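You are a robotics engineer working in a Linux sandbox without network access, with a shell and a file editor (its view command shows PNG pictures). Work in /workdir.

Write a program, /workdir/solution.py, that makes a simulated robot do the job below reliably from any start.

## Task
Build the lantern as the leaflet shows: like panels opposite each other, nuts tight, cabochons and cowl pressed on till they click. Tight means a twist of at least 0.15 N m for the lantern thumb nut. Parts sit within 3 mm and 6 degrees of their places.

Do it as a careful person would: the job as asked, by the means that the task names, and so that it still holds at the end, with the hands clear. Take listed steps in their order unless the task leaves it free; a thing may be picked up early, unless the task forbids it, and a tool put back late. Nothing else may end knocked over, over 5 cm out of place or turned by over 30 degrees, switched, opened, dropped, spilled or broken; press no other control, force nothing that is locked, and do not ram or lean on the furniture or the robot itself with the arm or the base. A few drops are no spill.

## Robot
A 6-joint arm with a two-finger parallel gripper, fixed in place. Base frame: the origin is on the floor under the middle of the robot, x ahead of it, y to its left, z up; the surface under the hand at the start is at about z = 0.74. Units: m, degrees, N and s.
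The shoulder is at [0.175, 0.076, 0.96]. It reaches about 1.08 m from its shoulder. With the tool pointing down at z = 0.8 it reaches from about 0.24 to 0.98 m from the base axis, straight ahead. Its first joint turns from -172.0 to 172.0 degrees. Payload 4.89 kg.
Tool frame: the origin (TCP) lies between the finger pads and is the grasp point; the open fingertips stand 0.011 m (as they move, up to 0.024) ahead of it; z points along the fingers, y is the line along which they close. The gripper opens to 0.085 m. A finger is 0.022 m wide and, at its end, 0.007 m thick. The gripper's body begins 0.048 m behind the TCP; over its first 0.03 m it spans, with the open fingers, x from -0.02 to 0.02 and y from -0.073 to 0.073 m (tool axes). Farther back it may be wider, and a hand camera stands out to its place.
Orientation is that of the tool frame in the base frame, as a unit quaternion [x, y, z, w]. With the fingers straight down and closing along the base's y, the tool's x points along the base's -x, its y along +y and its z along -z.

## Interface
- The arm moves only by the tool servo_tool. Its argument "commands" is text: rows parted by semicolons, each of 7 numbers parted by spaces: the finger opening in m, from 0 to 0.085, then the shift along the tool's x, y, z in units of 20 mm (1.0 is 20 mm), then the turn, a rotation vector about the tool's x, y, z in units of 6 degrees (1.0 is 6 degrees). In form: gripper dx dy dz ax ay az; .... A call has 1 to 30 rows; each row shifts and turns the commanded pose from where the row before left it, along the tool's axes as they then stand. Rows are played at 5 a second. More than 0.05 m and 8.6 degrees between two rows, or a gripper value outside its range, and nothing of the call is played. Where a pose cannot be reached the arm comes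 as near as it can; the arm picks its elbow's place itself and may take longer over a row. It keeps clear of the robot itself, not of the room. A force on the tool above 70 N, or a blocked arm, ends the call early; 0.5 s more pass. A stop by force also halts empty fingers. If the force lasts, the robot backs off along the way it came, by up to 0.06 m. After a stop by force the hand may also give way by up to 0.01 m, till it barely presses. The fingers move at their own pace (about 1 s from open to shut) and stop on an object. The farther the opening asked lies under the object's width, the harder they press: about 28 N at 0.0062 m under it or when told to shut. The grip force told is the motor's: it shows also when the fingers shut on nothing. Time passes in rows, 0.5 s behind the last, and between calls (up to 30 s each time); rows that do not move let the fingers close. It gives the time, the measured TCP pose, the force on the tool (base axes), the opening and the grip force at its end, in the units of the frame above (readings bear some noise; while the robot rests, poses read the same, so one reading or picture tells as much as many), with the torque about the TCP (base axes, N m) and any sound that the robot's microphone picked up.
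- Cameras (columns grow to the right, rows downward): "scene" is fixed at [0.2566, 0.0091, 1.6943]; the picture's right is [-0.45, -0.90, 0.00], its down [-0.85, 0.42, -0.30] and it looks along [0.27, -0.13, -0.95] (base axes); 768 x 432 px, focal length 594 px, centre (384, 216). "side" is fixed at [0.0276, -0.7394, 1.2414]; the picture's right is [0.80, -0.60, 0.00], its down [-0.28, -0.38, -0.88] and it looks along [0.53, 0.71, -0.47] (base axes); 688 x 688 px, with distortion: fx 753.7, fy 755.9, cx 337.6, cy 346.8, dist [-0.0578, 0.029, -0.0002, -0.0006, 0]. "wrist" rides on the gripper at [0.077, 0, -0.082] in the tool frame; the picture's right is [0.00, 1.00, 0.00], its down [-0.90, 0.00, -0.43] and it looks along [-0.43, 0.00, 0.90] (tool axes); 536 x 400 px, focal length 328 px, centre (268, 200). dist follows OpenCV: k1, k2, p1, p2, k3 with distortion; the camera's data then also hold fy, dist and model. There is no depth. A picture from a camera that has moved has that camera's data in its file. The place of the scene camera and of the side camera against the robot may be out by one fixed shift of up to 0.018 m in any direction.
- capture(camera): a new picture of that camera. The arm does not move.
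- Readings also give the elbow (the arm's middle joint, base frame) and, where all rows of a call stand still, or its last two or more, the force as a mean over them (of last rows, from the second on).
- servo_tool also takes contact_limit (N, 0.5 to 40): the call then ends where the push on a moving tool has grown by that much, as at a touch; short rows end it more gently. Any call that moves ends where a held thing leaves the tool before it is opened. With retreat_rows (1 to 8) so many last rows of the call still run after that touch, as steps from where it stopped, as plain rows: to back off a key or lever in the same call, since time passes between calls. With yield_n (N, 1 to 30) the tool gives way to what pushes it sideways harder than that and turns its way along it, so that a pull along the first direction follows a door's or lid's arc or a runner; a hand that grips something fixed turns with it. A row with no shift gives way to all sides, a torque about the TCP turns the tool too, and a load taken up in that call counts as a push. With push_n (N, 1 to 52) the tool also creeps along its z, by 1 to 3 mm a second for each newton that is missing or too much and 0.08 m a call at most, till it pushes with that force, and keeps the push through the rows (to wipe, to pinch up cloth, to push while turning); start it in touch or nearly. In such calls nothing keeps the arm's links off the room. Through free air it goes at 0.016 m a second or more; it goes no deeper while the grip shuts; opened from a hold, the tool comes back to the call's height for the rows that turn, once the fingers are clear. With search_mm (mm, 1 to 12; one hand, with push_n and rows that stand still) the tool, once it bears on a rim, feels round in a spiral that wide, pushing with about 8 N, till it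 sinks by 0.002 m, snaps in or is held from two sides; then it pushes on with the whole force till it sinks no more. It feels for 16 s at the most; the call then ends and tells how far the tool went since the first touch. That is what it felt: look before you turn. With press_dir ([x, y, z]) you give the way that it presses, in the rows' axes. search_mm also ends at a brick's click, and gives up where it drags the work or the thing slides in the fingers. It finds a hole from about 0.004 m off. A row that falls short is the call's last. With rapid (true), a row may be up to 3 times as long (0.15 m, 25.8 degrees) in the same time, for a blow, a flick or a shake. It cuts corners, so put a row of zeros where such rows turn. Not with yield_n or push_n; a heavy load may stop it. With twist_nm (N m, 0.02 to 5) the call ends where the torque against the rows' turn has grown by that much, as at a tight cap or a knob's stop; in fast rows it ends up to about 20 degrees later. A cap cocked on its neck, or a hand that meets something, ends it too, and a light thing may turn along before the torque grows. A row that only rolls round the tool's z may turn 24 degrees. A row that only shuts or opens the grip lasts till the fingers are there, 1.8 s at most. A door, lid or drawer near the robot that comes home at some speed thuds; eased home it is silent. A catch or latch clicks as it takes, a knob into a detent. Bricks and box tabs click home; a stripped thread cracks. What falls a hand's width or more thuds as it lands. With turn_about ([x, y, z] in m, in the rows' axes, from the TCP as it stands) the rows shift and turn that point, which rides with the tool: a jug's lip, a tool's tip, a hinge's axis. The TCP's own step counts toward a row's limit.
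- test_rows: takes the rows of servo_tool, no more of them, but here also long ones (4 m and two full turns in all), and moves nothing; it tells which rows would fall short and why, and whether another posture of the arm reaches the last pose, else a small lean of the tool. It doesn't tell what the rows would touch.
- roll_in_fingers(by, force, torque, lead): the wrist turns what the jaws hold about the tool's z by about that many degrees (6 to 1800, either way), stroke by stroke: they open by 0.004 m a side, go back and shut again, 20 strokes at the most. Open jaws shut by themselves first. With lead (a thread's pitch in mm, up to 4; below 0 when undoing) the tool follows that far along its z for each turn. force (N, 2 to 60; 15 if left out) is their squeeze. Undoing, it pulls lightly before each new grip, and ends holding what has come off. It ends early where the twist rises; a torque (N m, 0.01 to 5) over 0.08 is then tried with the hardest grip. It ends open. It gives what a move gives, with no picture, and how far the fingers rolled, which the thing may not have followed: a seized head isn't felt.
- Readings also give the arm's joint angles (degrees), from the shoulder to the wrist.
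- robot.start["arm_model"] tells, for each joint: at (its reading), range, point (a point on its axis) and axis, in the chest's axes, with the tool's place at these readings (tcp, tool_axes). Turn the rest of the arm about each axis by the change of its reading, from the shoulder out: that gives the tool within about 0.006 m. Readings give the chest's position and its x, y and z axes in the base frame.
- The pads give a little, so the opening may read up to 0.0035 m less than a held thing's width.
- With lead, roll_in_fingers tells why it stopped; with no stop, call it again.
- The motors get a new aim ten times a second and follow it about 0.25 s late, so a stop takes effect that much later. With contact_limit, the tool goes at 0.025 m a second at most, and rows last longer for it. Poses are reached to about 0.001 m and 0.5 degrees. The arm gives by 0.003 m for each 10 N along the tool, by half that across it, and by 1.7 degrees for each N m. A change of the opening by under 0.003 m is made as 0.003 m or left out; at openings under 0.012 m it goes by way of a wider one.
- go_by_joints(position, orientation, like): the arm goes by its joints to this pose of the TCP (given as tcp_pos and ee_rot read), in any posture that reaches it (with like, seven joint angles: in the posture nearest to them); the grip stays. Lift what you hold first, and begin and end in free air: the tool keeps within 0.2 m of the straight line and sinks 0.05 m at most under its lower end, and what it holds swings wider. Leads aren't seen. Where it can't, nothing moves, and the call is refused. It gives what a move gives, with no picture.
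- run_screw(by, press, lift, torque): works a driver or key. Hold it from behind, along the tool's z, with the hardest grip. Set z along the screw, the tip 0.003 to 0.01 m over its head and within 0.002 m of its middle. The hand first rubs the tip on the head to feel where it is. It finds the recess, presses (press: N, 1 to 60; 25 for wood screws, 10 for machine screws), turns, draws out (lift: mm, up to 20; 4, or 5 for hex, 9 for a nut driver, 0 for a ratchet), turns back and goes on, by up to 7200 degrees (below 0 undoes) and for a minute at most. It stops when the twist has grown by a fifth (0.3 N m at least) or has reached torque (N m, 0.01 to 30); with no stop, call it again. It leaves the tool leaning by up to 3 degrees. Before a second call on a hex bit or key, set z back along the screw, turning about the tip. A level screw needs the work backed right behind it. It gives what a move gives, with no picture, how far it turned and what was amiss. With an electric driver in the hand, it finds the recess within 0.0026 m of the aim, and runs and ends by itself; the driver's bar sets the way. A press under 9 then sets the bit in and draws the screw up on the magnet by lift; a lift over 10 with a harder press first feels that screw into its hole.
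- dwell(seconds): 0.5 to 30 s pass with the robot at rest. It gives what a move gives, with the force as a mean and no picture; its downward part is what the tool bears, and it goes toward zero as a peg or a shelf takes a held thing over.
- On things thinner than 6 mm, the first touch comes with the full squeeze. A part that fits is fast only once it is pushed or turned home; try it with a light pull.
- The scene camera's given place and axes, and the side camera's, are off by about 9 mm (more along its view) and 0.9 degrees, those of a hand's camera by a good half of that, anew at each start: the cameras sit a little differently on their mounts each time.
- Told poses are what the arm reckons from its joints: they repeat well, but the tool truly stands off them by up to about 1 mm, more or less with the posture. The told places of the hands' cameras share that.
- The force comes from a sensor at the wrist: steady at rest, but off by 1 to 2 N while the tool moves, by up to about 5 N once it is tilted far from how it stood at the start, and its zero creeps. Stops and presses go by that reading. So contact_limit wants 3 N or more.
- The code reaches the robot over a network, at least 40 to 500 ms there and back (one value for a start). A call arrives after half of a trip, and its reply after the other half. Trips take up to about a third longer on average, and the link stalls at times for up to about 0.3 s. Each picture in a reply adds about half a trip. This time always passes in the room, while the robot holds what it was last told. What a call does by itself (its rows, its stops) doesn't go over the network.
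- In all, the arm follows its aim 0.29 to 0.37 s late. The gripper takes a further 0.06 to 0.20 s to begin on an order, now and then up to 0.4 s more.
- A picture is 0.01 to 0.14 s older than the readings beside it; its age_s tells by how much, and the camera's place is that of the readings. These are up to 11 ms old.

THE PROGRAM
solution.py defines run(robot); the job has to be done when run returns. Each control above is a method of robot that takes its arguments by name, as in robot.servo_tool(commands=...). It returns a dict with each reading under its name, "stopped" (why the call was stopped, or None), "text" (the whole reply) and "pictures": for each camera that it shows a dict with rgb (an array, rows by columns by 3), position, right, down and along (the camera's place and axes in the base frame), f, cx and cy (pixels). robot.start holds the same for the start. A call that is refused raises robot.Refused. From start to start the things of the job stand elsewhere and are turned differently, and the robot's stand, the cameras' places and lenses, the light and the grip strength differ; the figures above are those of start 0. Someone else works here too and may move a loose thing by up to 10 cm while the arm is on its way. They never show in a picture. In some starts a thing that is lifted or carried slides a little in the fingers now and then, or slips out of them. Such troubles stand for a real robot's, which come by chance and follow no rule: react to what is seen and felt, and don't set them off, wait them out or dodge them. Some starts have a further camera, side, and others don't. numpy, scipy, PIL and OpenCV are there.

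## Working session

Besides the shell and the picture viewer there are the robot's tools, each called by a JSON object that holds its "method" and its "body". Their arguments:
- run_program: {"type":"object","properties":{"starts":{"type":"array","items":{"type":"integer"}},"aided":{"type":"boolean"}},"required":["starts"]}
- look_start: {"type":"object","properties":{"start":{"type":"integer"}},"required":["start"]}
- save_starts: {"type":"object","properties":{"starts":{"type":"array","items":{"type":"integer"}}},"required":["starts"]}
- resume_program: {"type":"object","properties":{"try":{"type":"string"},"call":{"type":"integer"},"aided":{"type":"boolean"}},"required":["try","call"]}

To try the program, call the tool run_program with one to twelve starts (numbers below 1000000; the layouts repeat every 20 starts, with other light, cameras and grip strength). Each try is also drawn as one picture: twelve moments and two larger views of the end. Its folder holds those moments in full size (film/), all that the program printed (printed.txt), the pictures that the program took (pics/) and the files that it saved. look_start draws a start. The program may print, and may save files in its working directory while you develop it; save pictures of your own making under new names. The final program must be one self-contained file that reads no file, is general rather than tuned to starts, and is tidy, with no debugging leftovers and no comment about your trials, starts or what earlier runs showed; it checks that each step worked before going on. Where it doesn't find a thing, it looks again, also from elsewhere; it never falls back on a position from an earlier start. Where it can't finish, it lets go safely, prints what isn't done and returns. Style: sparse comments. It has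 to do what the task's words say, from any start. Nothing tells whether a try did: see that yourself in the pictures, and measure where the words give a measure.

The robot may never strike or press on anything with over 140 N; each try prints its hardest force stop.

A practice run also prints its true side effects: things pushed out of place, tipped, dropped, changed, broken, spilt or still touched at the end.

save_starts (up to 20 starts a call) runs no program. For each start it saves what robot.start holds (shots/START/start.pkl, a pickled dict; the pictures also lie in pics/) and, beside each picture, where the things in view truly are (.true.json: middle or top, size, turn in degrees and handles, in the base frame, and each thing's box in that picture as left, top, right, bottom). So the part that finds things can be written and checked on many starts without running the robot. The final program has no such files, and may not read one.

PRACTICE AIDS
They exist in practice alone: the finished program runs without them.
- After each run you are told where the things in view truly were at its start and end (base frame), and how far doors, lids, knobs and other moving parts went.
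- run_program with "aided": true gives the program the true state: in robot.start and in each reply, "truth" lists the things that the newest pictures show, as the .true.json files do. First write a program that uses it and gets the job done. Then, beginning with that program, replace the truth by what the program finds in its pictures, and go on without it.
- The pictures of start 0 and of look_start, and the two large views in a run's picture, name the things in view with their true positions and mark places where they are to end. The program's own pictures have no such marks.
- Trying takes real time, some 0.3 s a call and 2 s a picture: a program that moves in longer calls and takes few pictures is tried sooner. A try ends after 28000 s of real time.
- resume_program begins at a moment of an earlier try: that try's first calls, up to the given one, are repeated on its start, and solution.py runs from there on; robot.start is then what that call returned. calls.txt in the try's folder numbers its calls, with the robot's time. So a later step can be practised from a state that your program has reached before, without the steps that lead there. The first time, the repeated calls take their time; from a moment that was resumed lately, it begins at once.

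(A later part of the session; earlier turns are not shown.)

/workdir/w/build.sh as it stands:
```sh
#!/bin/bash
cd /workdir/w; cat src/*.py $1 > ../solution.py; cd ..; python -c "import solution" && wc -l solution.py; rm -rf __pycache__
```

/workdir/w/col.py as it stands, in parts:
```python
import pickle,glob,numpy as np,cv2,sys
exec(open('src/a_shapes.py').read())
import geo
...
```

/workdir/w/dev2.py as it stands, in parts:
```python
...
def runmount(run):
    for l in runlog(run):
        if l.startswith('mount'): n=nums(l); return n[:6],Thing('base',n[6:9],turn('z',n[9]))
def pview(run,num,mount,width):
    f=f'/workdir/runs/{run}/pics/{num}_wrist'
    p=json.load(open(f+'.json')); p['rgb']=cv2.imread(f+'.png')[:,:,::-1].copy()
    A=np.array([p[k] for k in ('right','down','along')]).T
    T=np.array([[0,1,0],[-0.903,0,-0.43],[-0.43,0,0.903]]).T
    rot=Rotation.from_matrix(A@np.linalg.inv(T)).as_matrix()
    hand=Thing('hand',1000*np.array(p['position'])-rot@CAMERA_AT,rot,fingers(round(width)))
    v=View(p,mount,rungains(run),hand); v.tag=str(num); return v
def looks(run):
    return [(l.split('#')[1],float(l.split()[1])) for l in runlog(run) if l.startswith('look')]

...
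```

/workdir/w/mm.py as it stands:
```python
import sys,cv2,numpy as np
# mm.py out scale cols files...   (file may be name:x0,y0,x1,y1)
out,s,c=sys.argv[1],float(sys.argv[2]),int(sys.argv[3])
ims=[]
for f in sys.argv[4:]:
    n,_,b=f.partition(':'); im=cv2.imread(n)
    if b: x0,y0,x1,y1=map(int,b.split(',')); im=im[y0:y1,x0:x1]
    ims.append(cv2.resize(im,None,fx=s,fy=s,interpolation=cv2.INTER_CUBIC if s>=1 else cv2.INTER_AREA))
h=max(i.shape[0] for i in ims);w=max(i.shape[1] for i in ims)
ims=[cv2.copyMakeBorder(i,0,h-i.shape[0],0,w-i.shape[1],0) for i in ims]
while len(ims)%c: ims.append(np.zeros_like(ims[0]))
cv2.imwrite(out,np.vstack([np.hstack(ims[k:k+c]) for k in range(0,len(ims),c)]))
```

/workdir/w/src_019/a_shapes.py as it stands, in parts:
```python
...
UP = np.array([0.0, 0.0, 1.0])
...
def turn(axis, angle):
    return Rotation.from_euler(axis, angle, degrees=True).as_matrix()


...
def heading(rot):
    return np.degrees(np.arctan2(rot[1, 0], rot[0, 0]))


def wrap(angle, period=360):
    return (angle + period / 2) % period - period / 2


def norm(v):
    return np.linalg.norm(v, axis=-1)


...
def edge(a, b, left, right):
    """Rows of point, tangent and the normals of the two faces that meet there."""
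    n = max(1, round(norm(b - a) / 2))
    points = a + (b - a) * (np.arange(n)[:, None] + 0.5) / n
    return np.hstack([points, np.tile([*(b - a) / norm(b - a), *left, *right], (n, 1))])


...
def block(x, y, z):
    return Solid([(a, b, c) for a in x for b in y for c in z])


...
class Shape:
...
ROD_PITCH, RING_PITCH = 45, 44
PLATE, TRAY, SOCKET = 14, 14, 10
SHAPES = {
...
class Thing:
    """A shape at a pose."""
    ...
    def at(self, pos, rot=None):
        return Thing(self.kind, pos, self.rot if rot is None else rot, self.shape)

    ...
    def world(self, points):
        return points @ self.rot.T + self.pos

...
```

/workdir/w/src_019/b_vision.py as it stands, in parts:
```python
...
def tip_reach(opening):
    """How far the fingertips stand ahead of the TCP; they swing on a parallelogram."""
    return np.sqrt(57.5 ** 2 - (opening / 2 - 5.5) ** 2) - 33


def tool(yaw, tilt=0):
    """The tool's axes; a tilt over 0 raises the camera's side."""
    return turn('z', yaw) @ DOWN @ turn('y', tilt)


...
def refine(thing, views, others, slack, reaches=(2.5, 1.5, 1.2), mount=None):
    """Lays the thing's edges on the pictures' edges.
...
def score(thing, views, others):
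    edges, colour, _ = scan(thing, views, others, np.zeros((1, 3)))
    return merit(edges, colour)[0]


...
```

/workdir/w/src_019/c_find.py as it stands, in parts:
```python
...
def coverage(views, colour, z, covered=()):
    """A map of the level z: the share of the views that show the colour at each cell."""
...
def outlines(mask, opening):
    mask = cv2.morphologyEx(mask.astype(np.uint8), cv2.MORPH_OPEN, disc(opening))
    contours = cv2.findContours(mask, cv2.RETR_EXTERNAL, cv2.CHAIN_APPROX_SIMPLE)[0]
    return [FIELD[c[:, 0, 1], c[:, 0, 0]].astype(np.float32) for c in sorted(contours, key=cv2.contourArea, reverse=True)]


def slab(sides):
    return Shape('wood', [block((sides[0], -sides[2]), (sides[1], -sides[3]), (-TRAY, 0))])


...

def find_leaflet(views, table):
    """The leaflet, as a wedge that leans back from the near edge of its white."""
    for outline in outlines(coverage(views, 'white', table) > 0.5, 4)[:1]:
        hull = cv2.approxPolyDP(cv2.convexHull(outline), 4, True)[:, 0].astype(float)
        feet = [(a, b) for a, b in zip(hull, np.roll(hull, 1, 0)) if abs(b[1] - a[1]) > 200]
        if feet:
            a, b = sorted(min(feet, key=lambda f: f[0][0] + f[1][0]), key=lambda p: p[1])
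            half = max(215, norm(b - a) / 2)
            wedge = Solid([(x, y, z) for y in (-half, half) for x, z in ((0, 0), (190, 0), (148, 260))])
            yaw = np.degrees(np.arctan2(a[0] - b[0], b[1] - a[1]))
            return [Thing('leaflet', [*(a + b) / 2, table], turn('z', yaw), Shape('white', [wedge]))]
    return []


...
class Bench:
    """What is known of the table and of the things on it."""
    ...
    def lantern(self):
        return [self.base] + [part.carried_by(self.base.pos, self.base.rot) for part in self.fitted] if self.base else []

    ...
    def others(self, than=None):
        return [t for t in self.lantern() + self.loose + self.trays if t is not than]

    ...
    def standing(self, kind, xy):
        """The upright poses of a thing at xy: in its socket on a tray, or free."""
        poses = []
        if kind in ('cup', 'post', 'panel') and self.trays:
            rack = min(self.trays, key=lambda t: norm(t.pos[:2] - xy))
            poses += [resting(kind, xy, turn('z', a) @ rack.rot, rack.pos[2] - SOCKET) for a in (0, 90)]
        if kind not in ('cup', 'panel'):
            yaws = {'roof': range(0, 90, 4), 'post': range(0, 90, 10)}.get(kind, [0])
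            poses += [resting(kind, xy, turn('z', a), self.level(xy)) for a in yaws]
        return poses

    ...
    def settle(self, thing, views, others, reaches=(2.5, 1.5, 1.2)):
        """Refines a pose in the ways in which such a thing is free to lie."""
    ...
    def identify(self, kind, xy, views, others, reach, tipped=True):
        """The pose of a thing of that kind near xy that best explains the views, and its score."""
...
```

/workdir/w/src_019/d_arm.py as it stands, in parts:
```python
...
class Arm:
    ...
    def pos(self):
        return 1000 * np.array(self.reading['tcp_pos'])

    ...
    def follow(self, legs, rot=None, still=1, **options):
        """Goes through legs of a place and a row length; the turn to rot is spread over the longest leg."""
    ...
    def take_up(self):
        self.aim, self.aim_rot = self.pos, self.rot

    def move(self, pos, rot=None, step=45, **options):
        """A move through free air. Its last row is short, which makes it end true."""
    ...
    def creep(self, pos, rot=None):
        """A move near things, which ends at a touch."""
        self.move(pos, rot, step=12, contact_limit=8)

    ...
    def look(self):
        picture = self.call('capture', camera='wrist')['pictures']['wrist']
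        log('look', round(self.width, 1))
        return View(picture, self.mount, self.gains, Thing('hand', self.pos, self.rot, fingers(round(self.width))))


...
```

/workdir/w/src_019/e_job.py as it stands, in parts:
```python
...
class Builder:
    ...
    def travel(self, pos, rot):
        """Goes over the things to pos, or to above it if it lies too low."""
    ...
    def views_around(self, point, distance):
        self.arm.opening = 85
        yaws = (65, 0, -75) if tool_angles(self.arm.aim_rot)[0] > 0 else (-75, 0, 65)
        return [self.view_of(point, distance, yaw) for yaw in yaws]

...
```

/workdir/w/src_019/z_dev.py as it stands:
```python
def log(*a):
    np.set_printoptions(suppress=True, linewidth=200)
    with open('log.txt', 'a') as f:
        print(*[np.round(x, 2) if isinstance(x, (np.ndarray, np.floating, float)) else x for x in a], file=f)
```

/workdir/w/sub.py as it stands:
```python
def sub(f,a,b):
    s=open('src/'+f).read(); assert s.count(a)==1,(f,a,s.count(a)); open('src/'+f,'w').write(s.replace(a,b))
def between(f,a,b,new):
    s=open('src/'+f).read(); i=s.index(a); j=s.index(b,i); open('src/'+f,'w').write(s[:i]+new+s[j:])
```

View /workdir/w/a.png

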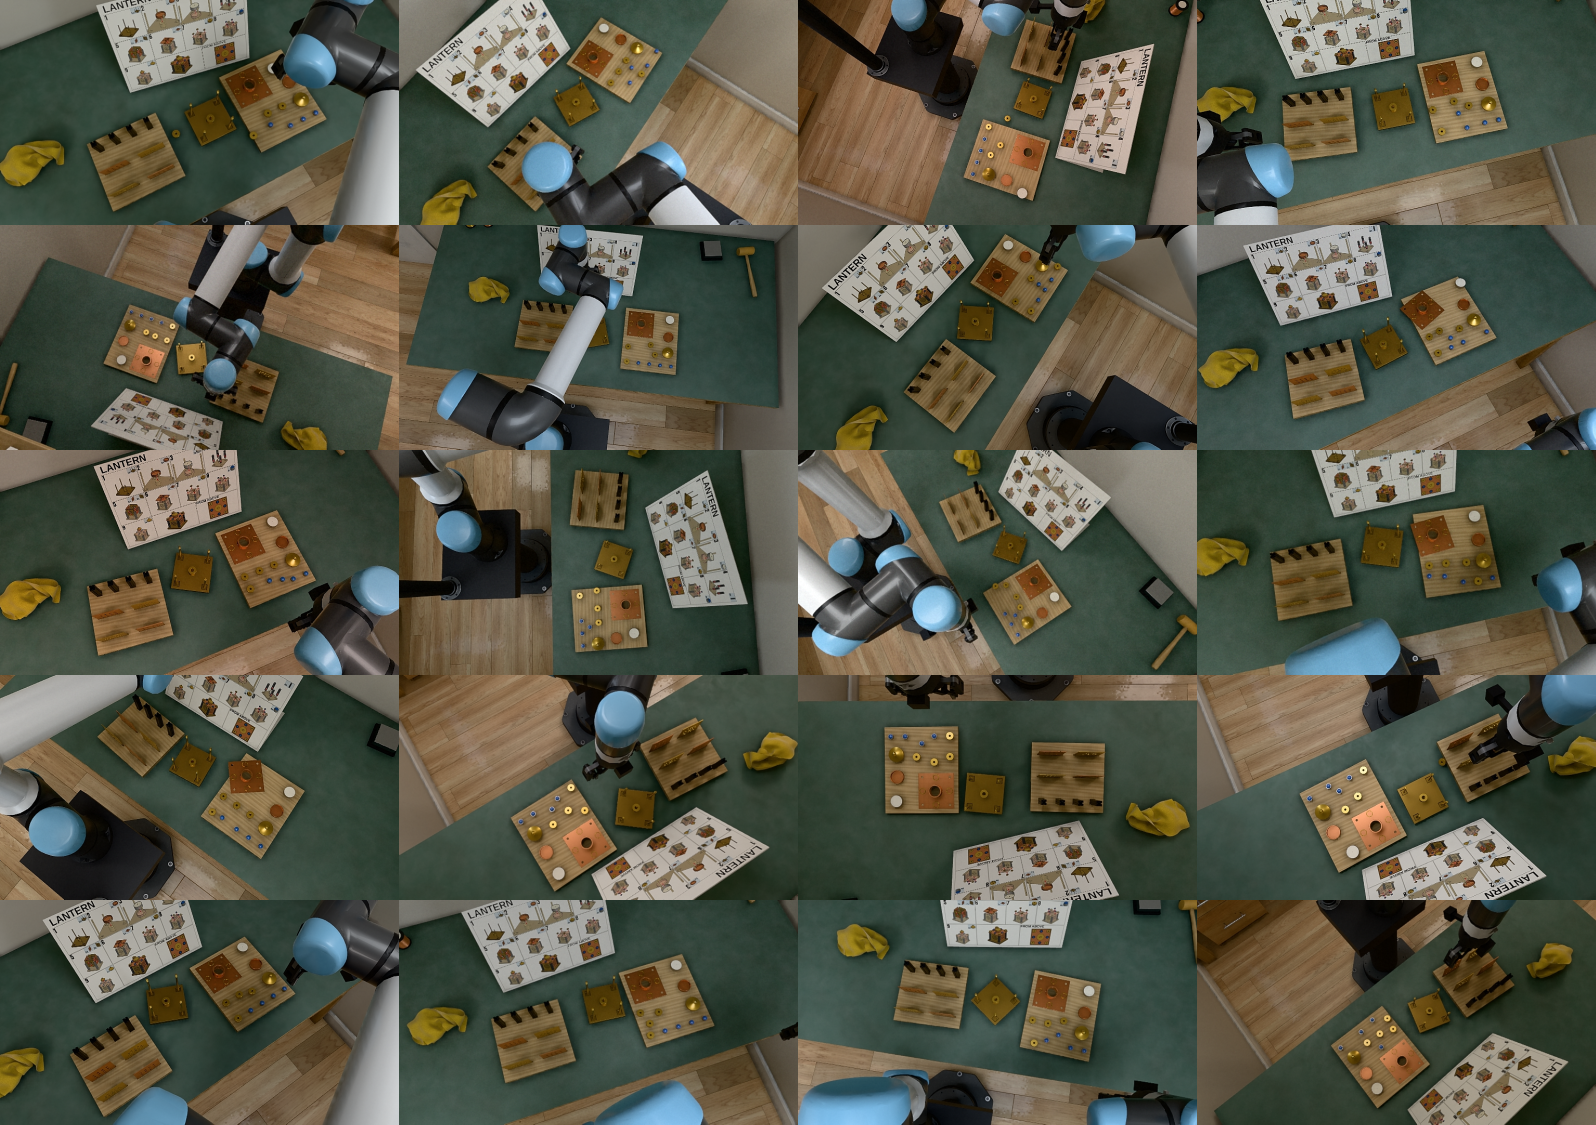

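View /workdir/start0/pics/000_side.png

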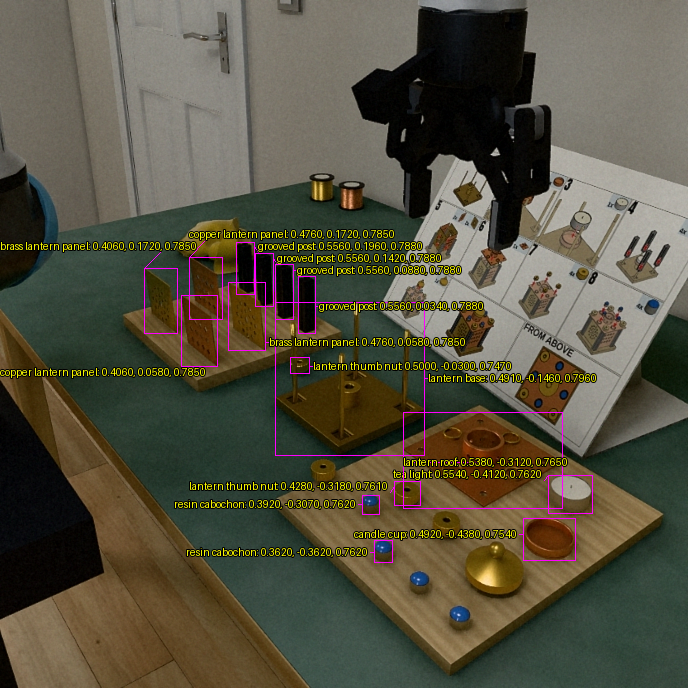

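```bash
cd /workdir/w && python - <<'E'
from sub import *
sub('a_shapes.py',"PLATE, TRAY, SOCKET = 14, 14, 10","PLATE, TRAY, RACK, SOCKET_FLOOR = 14, 14, 18, 4")
between('c_find.py','def slab(sides):','def find_leaflet','''def slab(sides, thickness):
    return Shape('wood', [block((sides[0], -sides[2]), (sides[1], -sides[3]), (-thickness, 0))])


def fit_tray(box, table, thickness, views, covered):
    """Draws each side of a rough box in to its edge."""
    middle, size, angle = box
    sides = np.tile(size, 2) / 2
    tray = Thing('tray', [*middle, table + thickness], turn('z', angle), slab(sides, thickness))
    for steps in (np.arange(-8, 4.1, 1), np.arange(-1.5, 1.6, 0.5)):
        for side in np.eye(4):
            guesses = [Thing('tray', tray.pos, tray.rot, slab(sides + step * side, thickness)) for step in steps]
            sides = sides + steps[np.argmax([score(guess, views, covered) for guess in guesses])] * side
        tray.shape = slab(sides, thickness)
        tray = refine(tray, views, covered, [1, 1, 0, 0, 0, 1])
    return tray


def find_trays(views, table, covered):
    trays = []
    for outline in outlines(coverage(views, 'wood', table + TRAY, covered) > 0.55, 4):
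        box = _, size, _ = cv2.minAreaRect(outline)
        if 150 < min(size) and max(size) < 340 and cv2.contourArea(outline) > 0.45 * size[0] * size[1]:
            fits = [fit_tray(box, table, thickness, views, covered) for thickness in (TRAY, RACK)]
            trays.append(max(fits, key=lambda tray: score(tray, views, covered)))
    return trays


''')
sub('c_find.py',"rack.pos[2] - SOCKET)","self.table + SOCKET_FLOOR)")
E
cat > t31.py <<'E'
exec(open('/workdir/w/dev2.py').read())
import time
for run in sorted(os.listdir('../runs')):
    if not run.startswith(('019','018_start3')): continue
    mount,base=runmount(run); b=Bench(); b.base=base; b.table=base.pos[2]-14
    vs=[pview(run,n,mount,w) for n,w in looks(run)[:12]]
    b.scenery=find_leaflet(vs,b.table); cov=b.lantern()+b.scenery
    t0=time.time(); out=[]
    for outline in outlines(coverage(vs, 'wood', b.table + TRAY, cov) > 0.55, 4):
        bx=_,size,_=cv2.minAreaRect(outline)
        if 150 < min(size) and max(size) < 340 and cv2.contourArea(outline) > 0.45 * size[0] * size[1]:
            fits=[fit_tray(bx,b.table,t,vs,cov) for t in (14,18)]
            out.append([(round(score(f,vs,cov),2),np.ptp(f.shape.corners,axis=0)[:2].round(1).tolist()) for f in fits])
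    print(run,round(time.time()-t0,1),out)
E
export OMP_NUM_THREADS=1 OPENBLAS_NUM_THREADS=1; python t31.py 2>&1 | sed 's/np.float64//g'; cat ../runs/022_start46/log.txt; ls ../runs/022_start46/pics
```

```text
018_start30 8.4 [[((0.71), [280.5, 241.0]), ((0.63), [278.5, 241.5])], [((0.68), [231.1, 222.0]), ((0.79), [230.6, 221.0])]]
018_start31 8.5 [[((0.62), [239.9, 280.2]), ((0.56), [240.4, 276.7])], [((0.7), [231.0, 222.0]), ((0.82), [229.5, 221.0])]]
018_start32 8.9 [[((0.57), [239.5, 280.5]), ((0.52), [241.0, 278.5])], [((0.74), [231.8, 222.7]), ((0.83), [230.8, 220.7])]]
018_start33 8.8 [[((0.69), [279.9, 241.3]), ((0.59), [277.4, 239.3])], [((0.67), [231.5, 222.8]), ((0.77), [230.5, 220.3])]]
018_start34 9.4 [[((0.69), [280.0, 243.1]), ((0.62), [278.5, 241.1])], [((0.66), [233.0, 222.5]), ((0.76), [231.5, 221.0])]]
018_start35 9.7 [[((0.75), [282.2, 238.5]), ((0.66), [278.2, 241.0])], [((0.69), [223.5, 230.5]), ((0.8), [220.0, 231.0])]]
018_start39 9.1 [[((0.7), [241.2, 280.5]), ((0.62), [240.7, 278.0])], [((0.7), [230.2, 223.0]), ((0.8), [230.7, 221.0])]]
019_start27 9.1 [[((0.63), [240.5, 280.5]), ((0.57), [241.0, 278.0])], [((0.65), [231.8, 221.9]), ((0.74), [230.8, 220.4])]]
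019_start28 9.1 [[((0.68), [280.7, 241.1]), ((0.6), [278.2, 241.1])], [((0.64), [232.0, 223.2]), ((0.74), [230.5, 221.2])]]
019_start31 8.6 [[((0.61), [240.5, 280.9]), ((0.56), [240.0, 277.9])], [((0.68), [231.5, 222.5]), ((0.82), [230.0, 221.0])]]
019_start41 9.0 [[((0.71), [280.1, 239.6]), ((0.64), [278.1, 240.1])], [((0.67), [231.0, 223.2]), ((0.77), [230.0, 220.2])]]
019_start42 9.4 [[((0.73), [240.5, 280.5]), ((0.66), [240.0, 277.0])], [((0.75), [222.5, 232.0]), ((0.83), [221.0, 231.0])]]
019_start43 9.6 [[((0.67), [240.0, 280.4]), ((0.6), [240.0, 277.9])], [((0.64), [231.2, 223.0]), ((0.76), [230.7, 222.0])]]
019_start44 9.7 [[((0.69), [240.5, 282.0]), ((0.63), [240.5, 277.5])], [((0.71), [232.1, 223.3]), ((0.82), [230.6, 219.8])]]
019_start45 10.0 [[((0.66), [240.5, 280.5]), ((0.59), [240.5, 278.0])], [((0.73), [223.0, 232.5]), ((0.8), [221.0, 231.0])]]
019_start46 9.6 [[((0.7), [241.5, 281.0]), ((0.64), [240.0, 277.5])], [((0.67), [232.1, 222.7]), ((0.78), [229.6, 219.2])]]
019_start47 9.0 [[((0.63), [240.5, 282.0]), ((0.54), [241.0, 279.0])], [((0.63), [230.8, 221.9]), ((0.75), [229.8, 219.9])]]
019_start48 9.7 [[((0.65), [240.0, 281.5]), ((0.55), [240.5, 278.0])], [((0.63), [232.0, 222.5]), ((0.74), [230.5, 220.0])]]
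019_start49 9.4 [[((0.74), [280.4, 240.6]), ((0.64), [277.9, 240.6])], [((0.68), [230.9, 223.0]), ((0.8), [230.4, 221.0])]]
look 85.0
look 85.0
look 85.0
panel [677.96  72.68 759.24] [[ 0.28 -0.03  0.96]
 [ 0.96 -0.01 -0.28]
 [ 0.02  1.    0.02]] 0.81
look 85.0
None [ 0.44 -0.38  0.39] [ 0.1 -0.1  1.9] 85.0
shut 67.1 [1.44 0.02 7.59] [-1.2  0.4 16.7] 6.8
look 67.1
stopped in row 9: the held thing left the tool; the commanded pose is now the measured one 71.0 [-0.4 -0.2 -0.2]
None 71.0 [ 0.6  0.1 -0.5]
look 71.0
71.0
look 71.0
71.0
look 71.0
look 84.6
252_wrist.json
252_wrist.png
254_wrist.json
254_wrist.png
256_wrist.json
256_wrist.png
259_wrist.json
259_wrist.png
262_wrist.json
262_wrist.png
266_wrist.json
266_wrist.png
269_wrist.json
269_wrist.png
271_wrist.json
271_wrist.png
273_wrist.json
273_wrist.png
278_wrist.json
278_wrist.png
```

```bash
cd /workdir/w && export OMP_NUM_THREADS=1 OPENBLAS_NUM_THREADS=1; echo "pass" > e2.py; python mkx.py 019_start46 9 e2.py; grep -o "b.trays = .*" x_res.py | cut -c1-1500; grep "homes\|b.base =" x_res.py; python mm.py a.png 1 3 ../runs/022_start46/pics/25{2,4,6}_wrist.png
```

```text
b.trays = [Thing('tray', [617.8652968663151, -357.69239875243943, 754.48], np.array([[0.0002024188442210194, -0.9999999795133055, 0.0], [0.9999999795133057, 0.0002024188442210194, 0.0], [0.0, 0.0, 1.0]]), Shape('wood', [Solid([[117.99998474121094, 138.49996948242188, -14.0], [117.99998474121094, 138.49996948242188, 0.0], [117.99998474121094, -142.49996948242188, -14.0], [117.99998474121094, -142.49996948242188, 0.0], [-123.49998474121094, 138.49996948242188, -14.0], [-123.49998474121094, 138.49996948242188, 0.0], [-123.49998474121094, -142.49996948242188, -14.0], [-123.49998474121094, -142.49996948242188, 0.0]])])), Thing('tray', [607.5820371343581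, 106.73292542372572, 758.48], np.array([[0.06260432427822178, -0.9980384254033848, 0.0], [0.9980384254033848, 0.0626043242782218, 0.0], [0.0, 0.0, 1.0]]), Shape('wood', [Solid([[114.7826919555664, 109.36604309082031, -18.0], [114.7826919555664, 109.36604309082031, 0.0], [114.7826919555664, -109.86604309082031, -18.0], [114.7826919555664, -109.86604309082031, 0.0], [-114.7826919555664, 109.36604309082031, -18.0], [-114.7826919555664, 109.36604309082031, 0.0], [-114.7826919555664, -109.86604309082031, -18.0], [-114.7826919555664, -109.86604309082031, 0.0]])]))]
    b.base = Thing('base', [656.65, -121.7, 754.48], turn('z', 29.21)); b.table = b.base.pos[2] - PLATE
    homes = [Thing('panel', [532.5461869034806, 54.24082138132097, 744.6112369041646], turn('z', 86.39677650648284)), Thing('panel', [602.39435480861, 49.94630617563798, 744.6229089699132], turn('z', 86.22099986685157)), Thing('panel', [539.679223307031, 167.87544492384225, 744.4698321473937], turn('z', 86.71288102448493)), Thing('panel', [608.5088858966303, 163.72101652237205, 744.478677600189], turn('z', 86.29319258030273))]
```

View /workdir/w/a.png

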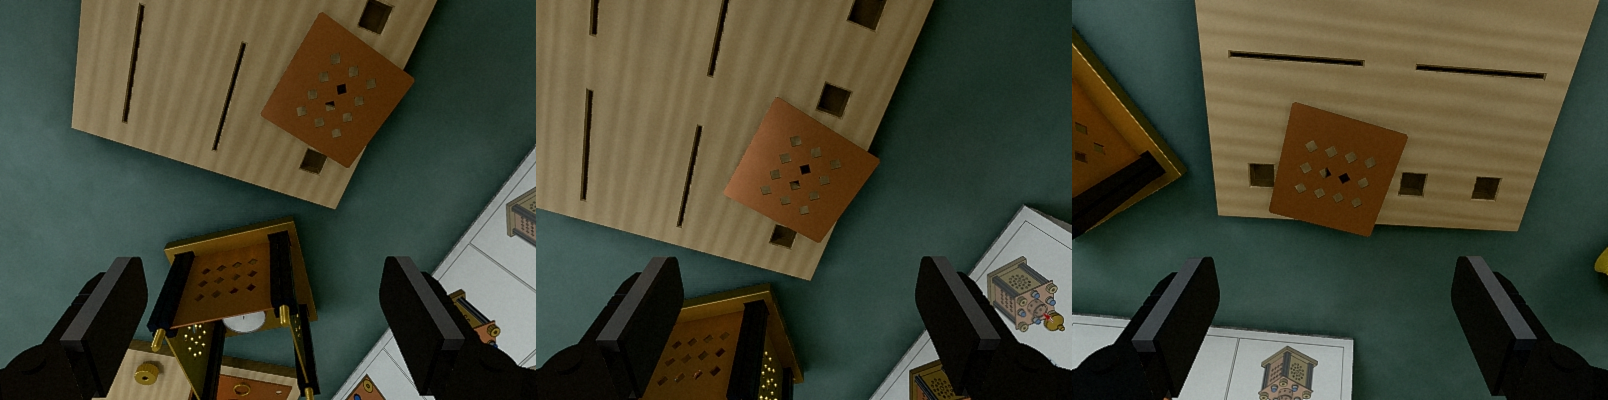

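```bash
cd /workdir/w && export OMP_NUM_THREADS=1 OPENBLAS_NUM_THREADS=1; cat > e2.py <<'E'
def see(xy):
    views = B.views_around(np.array([*xy, 759]), 200)
    p, good = b.identify('panel', np.array(xy), views, b.others(), 12)
    q = b.settle(p.at(p.middle - p.rot @ turn('y', 90) @ p.shape.middle, p.rot @ turn('y', 90)), views, b.others())
    log('panel', p.middle, p.rot[:, 2], good, 'other', q.middle, q.rot[:, 2], score(q, views, b.others()))
    return max(p, q, key=lambda t: score(t, views, b.others()))
p = see([678., 73])
rack = b.trays[1]
inward = -rack.rot[:, 1]
axis = p.rot[:, 2] * np.sign(p.rot[:, 2] @ inward)
spin = wrap(np.degrees(np.arctan2(inward[1], inward[0]) - np.arctan2(axis[1], axis[0])))
goal = rack.world(np.array([0, 109.4 - 41.5 + 20, 0]))
yaw = wrap(heading(p.rot), 180); yaw = np.degrees(np.arctan2(axis[1], axis[0]))
rot = tool(yaw)
arm.opening = 44
pos = p.middle + (tip_reach(44) + 0.6) * UP
B.travel(pos, rot); arm.creep(pos + 8 * UP, rot)
log(arm.follow([(pos - 3 * UP, 1.5)], contact_limit=4), arm.pos - pos, arm.force, arm.width)
log('spin', spin, goal)
log(arm.follow([(np.array([*goal[:2], arm.aim[2]]), 8)], tool(yaw + spin), still=2, push_n=6), arm.pos, goal, arm.force, arm.reading['t'])
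arm.take_up(); arm.look()
arm.move(arm.aim + 30 * UP, step=10)
p = see(goal[:2])
d = p.rot[:, 2] * np.sign(p.rot[:, 2] @ inward); d[2] = 0; d /= norm(d)
lip = p.middle - 41.5 * d
yaw = np.degrees(np.arctan2(d[1], d[0])) - 90
rot = tool(yaw) @ turn('x', -45)
opening, depth = 26, 14
arm.opening = opening
pos = lip - 1.6 * UP + rot @ [0, opening / 2, depth - tip_reach(opening)]
B.travel(pos - 30 * rot[:, 2], tool(yaw)); arm.move(arm.aim, rot)
arm.creep(pos - 30 * rot[:, 2]); arm.look()
log(arm.follow([(pos, 3)], contact_limit=5), arm.pos - pos, arm.force); arm.look()
legs = [(pos + 83 * (1 - np.cos(a)) * d + 83 * np.sin(a) * UP, 10) for a in np.radians(np.arange(5, 46, 5))]
log(arm.follow(legs), arm.force); arm.look()
arm.opening = 0
log(arm.follow([(arm.aim - rot[:, 1] * opening / 2, 5)], still=3), arm.width, arm.force); arm.look()
arm.move(arm.aim + 60 * UP, step=10); arm.move(arm.aim, tool(yaw)); log(arm.width); arm.look()
E
python mkx.py 019_start46 9 e2.py && ./build.sh x_res.py
```

```text
1619 solution.py
```

{"method": "resume_program", "body": {"try": "019_start46", "call": 217}}

```text
start 46: the program ran to its end; ended at 483 s after 33 calls; force stops 0; side effects: tl panel4 is still touched; picture: runs/023_start46/film.png
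truly, at the start (base frame, m): lantern base middle [0.657, -0.122, 0.796], turned 119.0 degrees; grooved post middle [0.689, 0.183, 0.788], turned -94.0 degrees; grooved post middle [0.686, 0.129, 0.788], turned -94.0 degrees; grooved post middle [0.682, 0.075, 0.788], turned -94.0 degrees; grooved post middle [0.679, 0.021, 0.788], turned -94.0 degrees; brass lantern panel middle [0.538, 0.168, 0.785], turned -94.0 degrees; brass lantern panel middle [0.601, 0.05, 0.785], turned -94.0 degrees; copper lantern panel middle [0.531, 0.054, 0.785], turned -94.0 degrees; copper lantern panel middle [0.608, 0.164, 0.785], turned -94.0 degrees; candle cup middle [0.642, -0.438, 0.754], turned -90.0 degrees; tea light middle [0.72, -0.438, 0.762], turned -90.0 degrees; lantern roof middle [0.688, -0.312, 0.765], turned -90.0 degrees; lantern thumb nut middle [0.578, -0.264, 0.761], turned -90.0 degrees; resin cabochon middle [0.512, -0.315, 0.762], turned -90.0 degrees; lantern thumb nut middle [0.52, -0.466, 0.761], turned 175.0 degrees; resin cabochon middle [0.512, -0.362, 0.762], turned -90.0 degrees
truly, at the end (base frame, m): lantern base middle [0.657, -0.122, 0.796], turned 119.0 degrees; grooved post middle [0.718, -0.139, 0.794], turned -61.0 degrees; grooved post middle [0.64, -0.183, 0.794], turned -61.0 degrees; grooved post middle [0.596, -0.104, 0.794], turned -59.0 degrees; grooved post middle [0.674, -0.06, 0.794], turned -61.0 degrees; brass lantern panel middle [0.617, -0.143, 0.795], turned -61.0 degrees; brass lantern panel middle [0.696, -0.099, 0.795], turned -61.0 degrees; copper lantern panel middle [0.634, -0.082, 0.795], turned -151.0 degrees; copper lantern panel middle [0.498, 0.114, 0.826], turned -93.0 degrees; candle cup middle [0.657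, -0.121, 0.776], turned -90.0 degrees; tea light middle [0.657, -0.121, 0.786], turned -92.0 degrees; lantern roof middle [0.688, -0.312, 0.765], turned -90.0 degrees; lantern thumb nut middle [0.578, -0.264, 0.761], turned -90.0 degrees; resin cabochon middle [0.512, -0.315, 0.762], turned -90.0 degrees; lantern thumb nut middle [0.52, -0.466, 0.761], turned 175.0 degrees; resin cabochon middle [0.512, -0.362, 0.762], turned -90.0 degrees
```

```bash
cd /workdir/w && cat ../runs/023_start46/log.txt; python mm.py a.png 0.74 4 $(ls ../runs/023_start46/pics/*_wrist.png | tail -12)
```

```text
look 85.0
look 85.0
look 85.0
panel [677.81  72.87 760.05] [-0.96  0.28 -0.  ] 0.82 other [678.75  71.06 759.39] [-0.27 -0.96 -0.01] 0.6
stopped in row 9: the force on the tool changed by as much as was asked; the commanded pose now lies on the row's line, as far along as the tool got [-0.11  0.03 -1.13] [0.3 0.5 1.2] 44.1
spin 12.39 [519.85 112.24 758.48]
None [520.7 112.3 781.3] [519.85 112.24 758.48] [0.7 0.8 7.3] 432.6
look 44.5
  MISSED [-0.7  0.  -2.7] [-0.2 -0.3 -0.3]
look 85.0
look 85.0
look 85.0
panel [522.32 112.33 760.03] [-1.    0.05  0.  ] 0.84 other [521.19 111.26 759.87] [-0.04 -1.   -0.02] 0.43
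look 26.5
None [ 0.31 -0.72  0.2 ] [ 0.1  0.2 -0.6]
look 26.5
None [-0.5  0.5 -0.7]
look 26.5
None 1.6 [ 0.6 -0.1  1.3]
look 1.6
1.2
look 1.2
```

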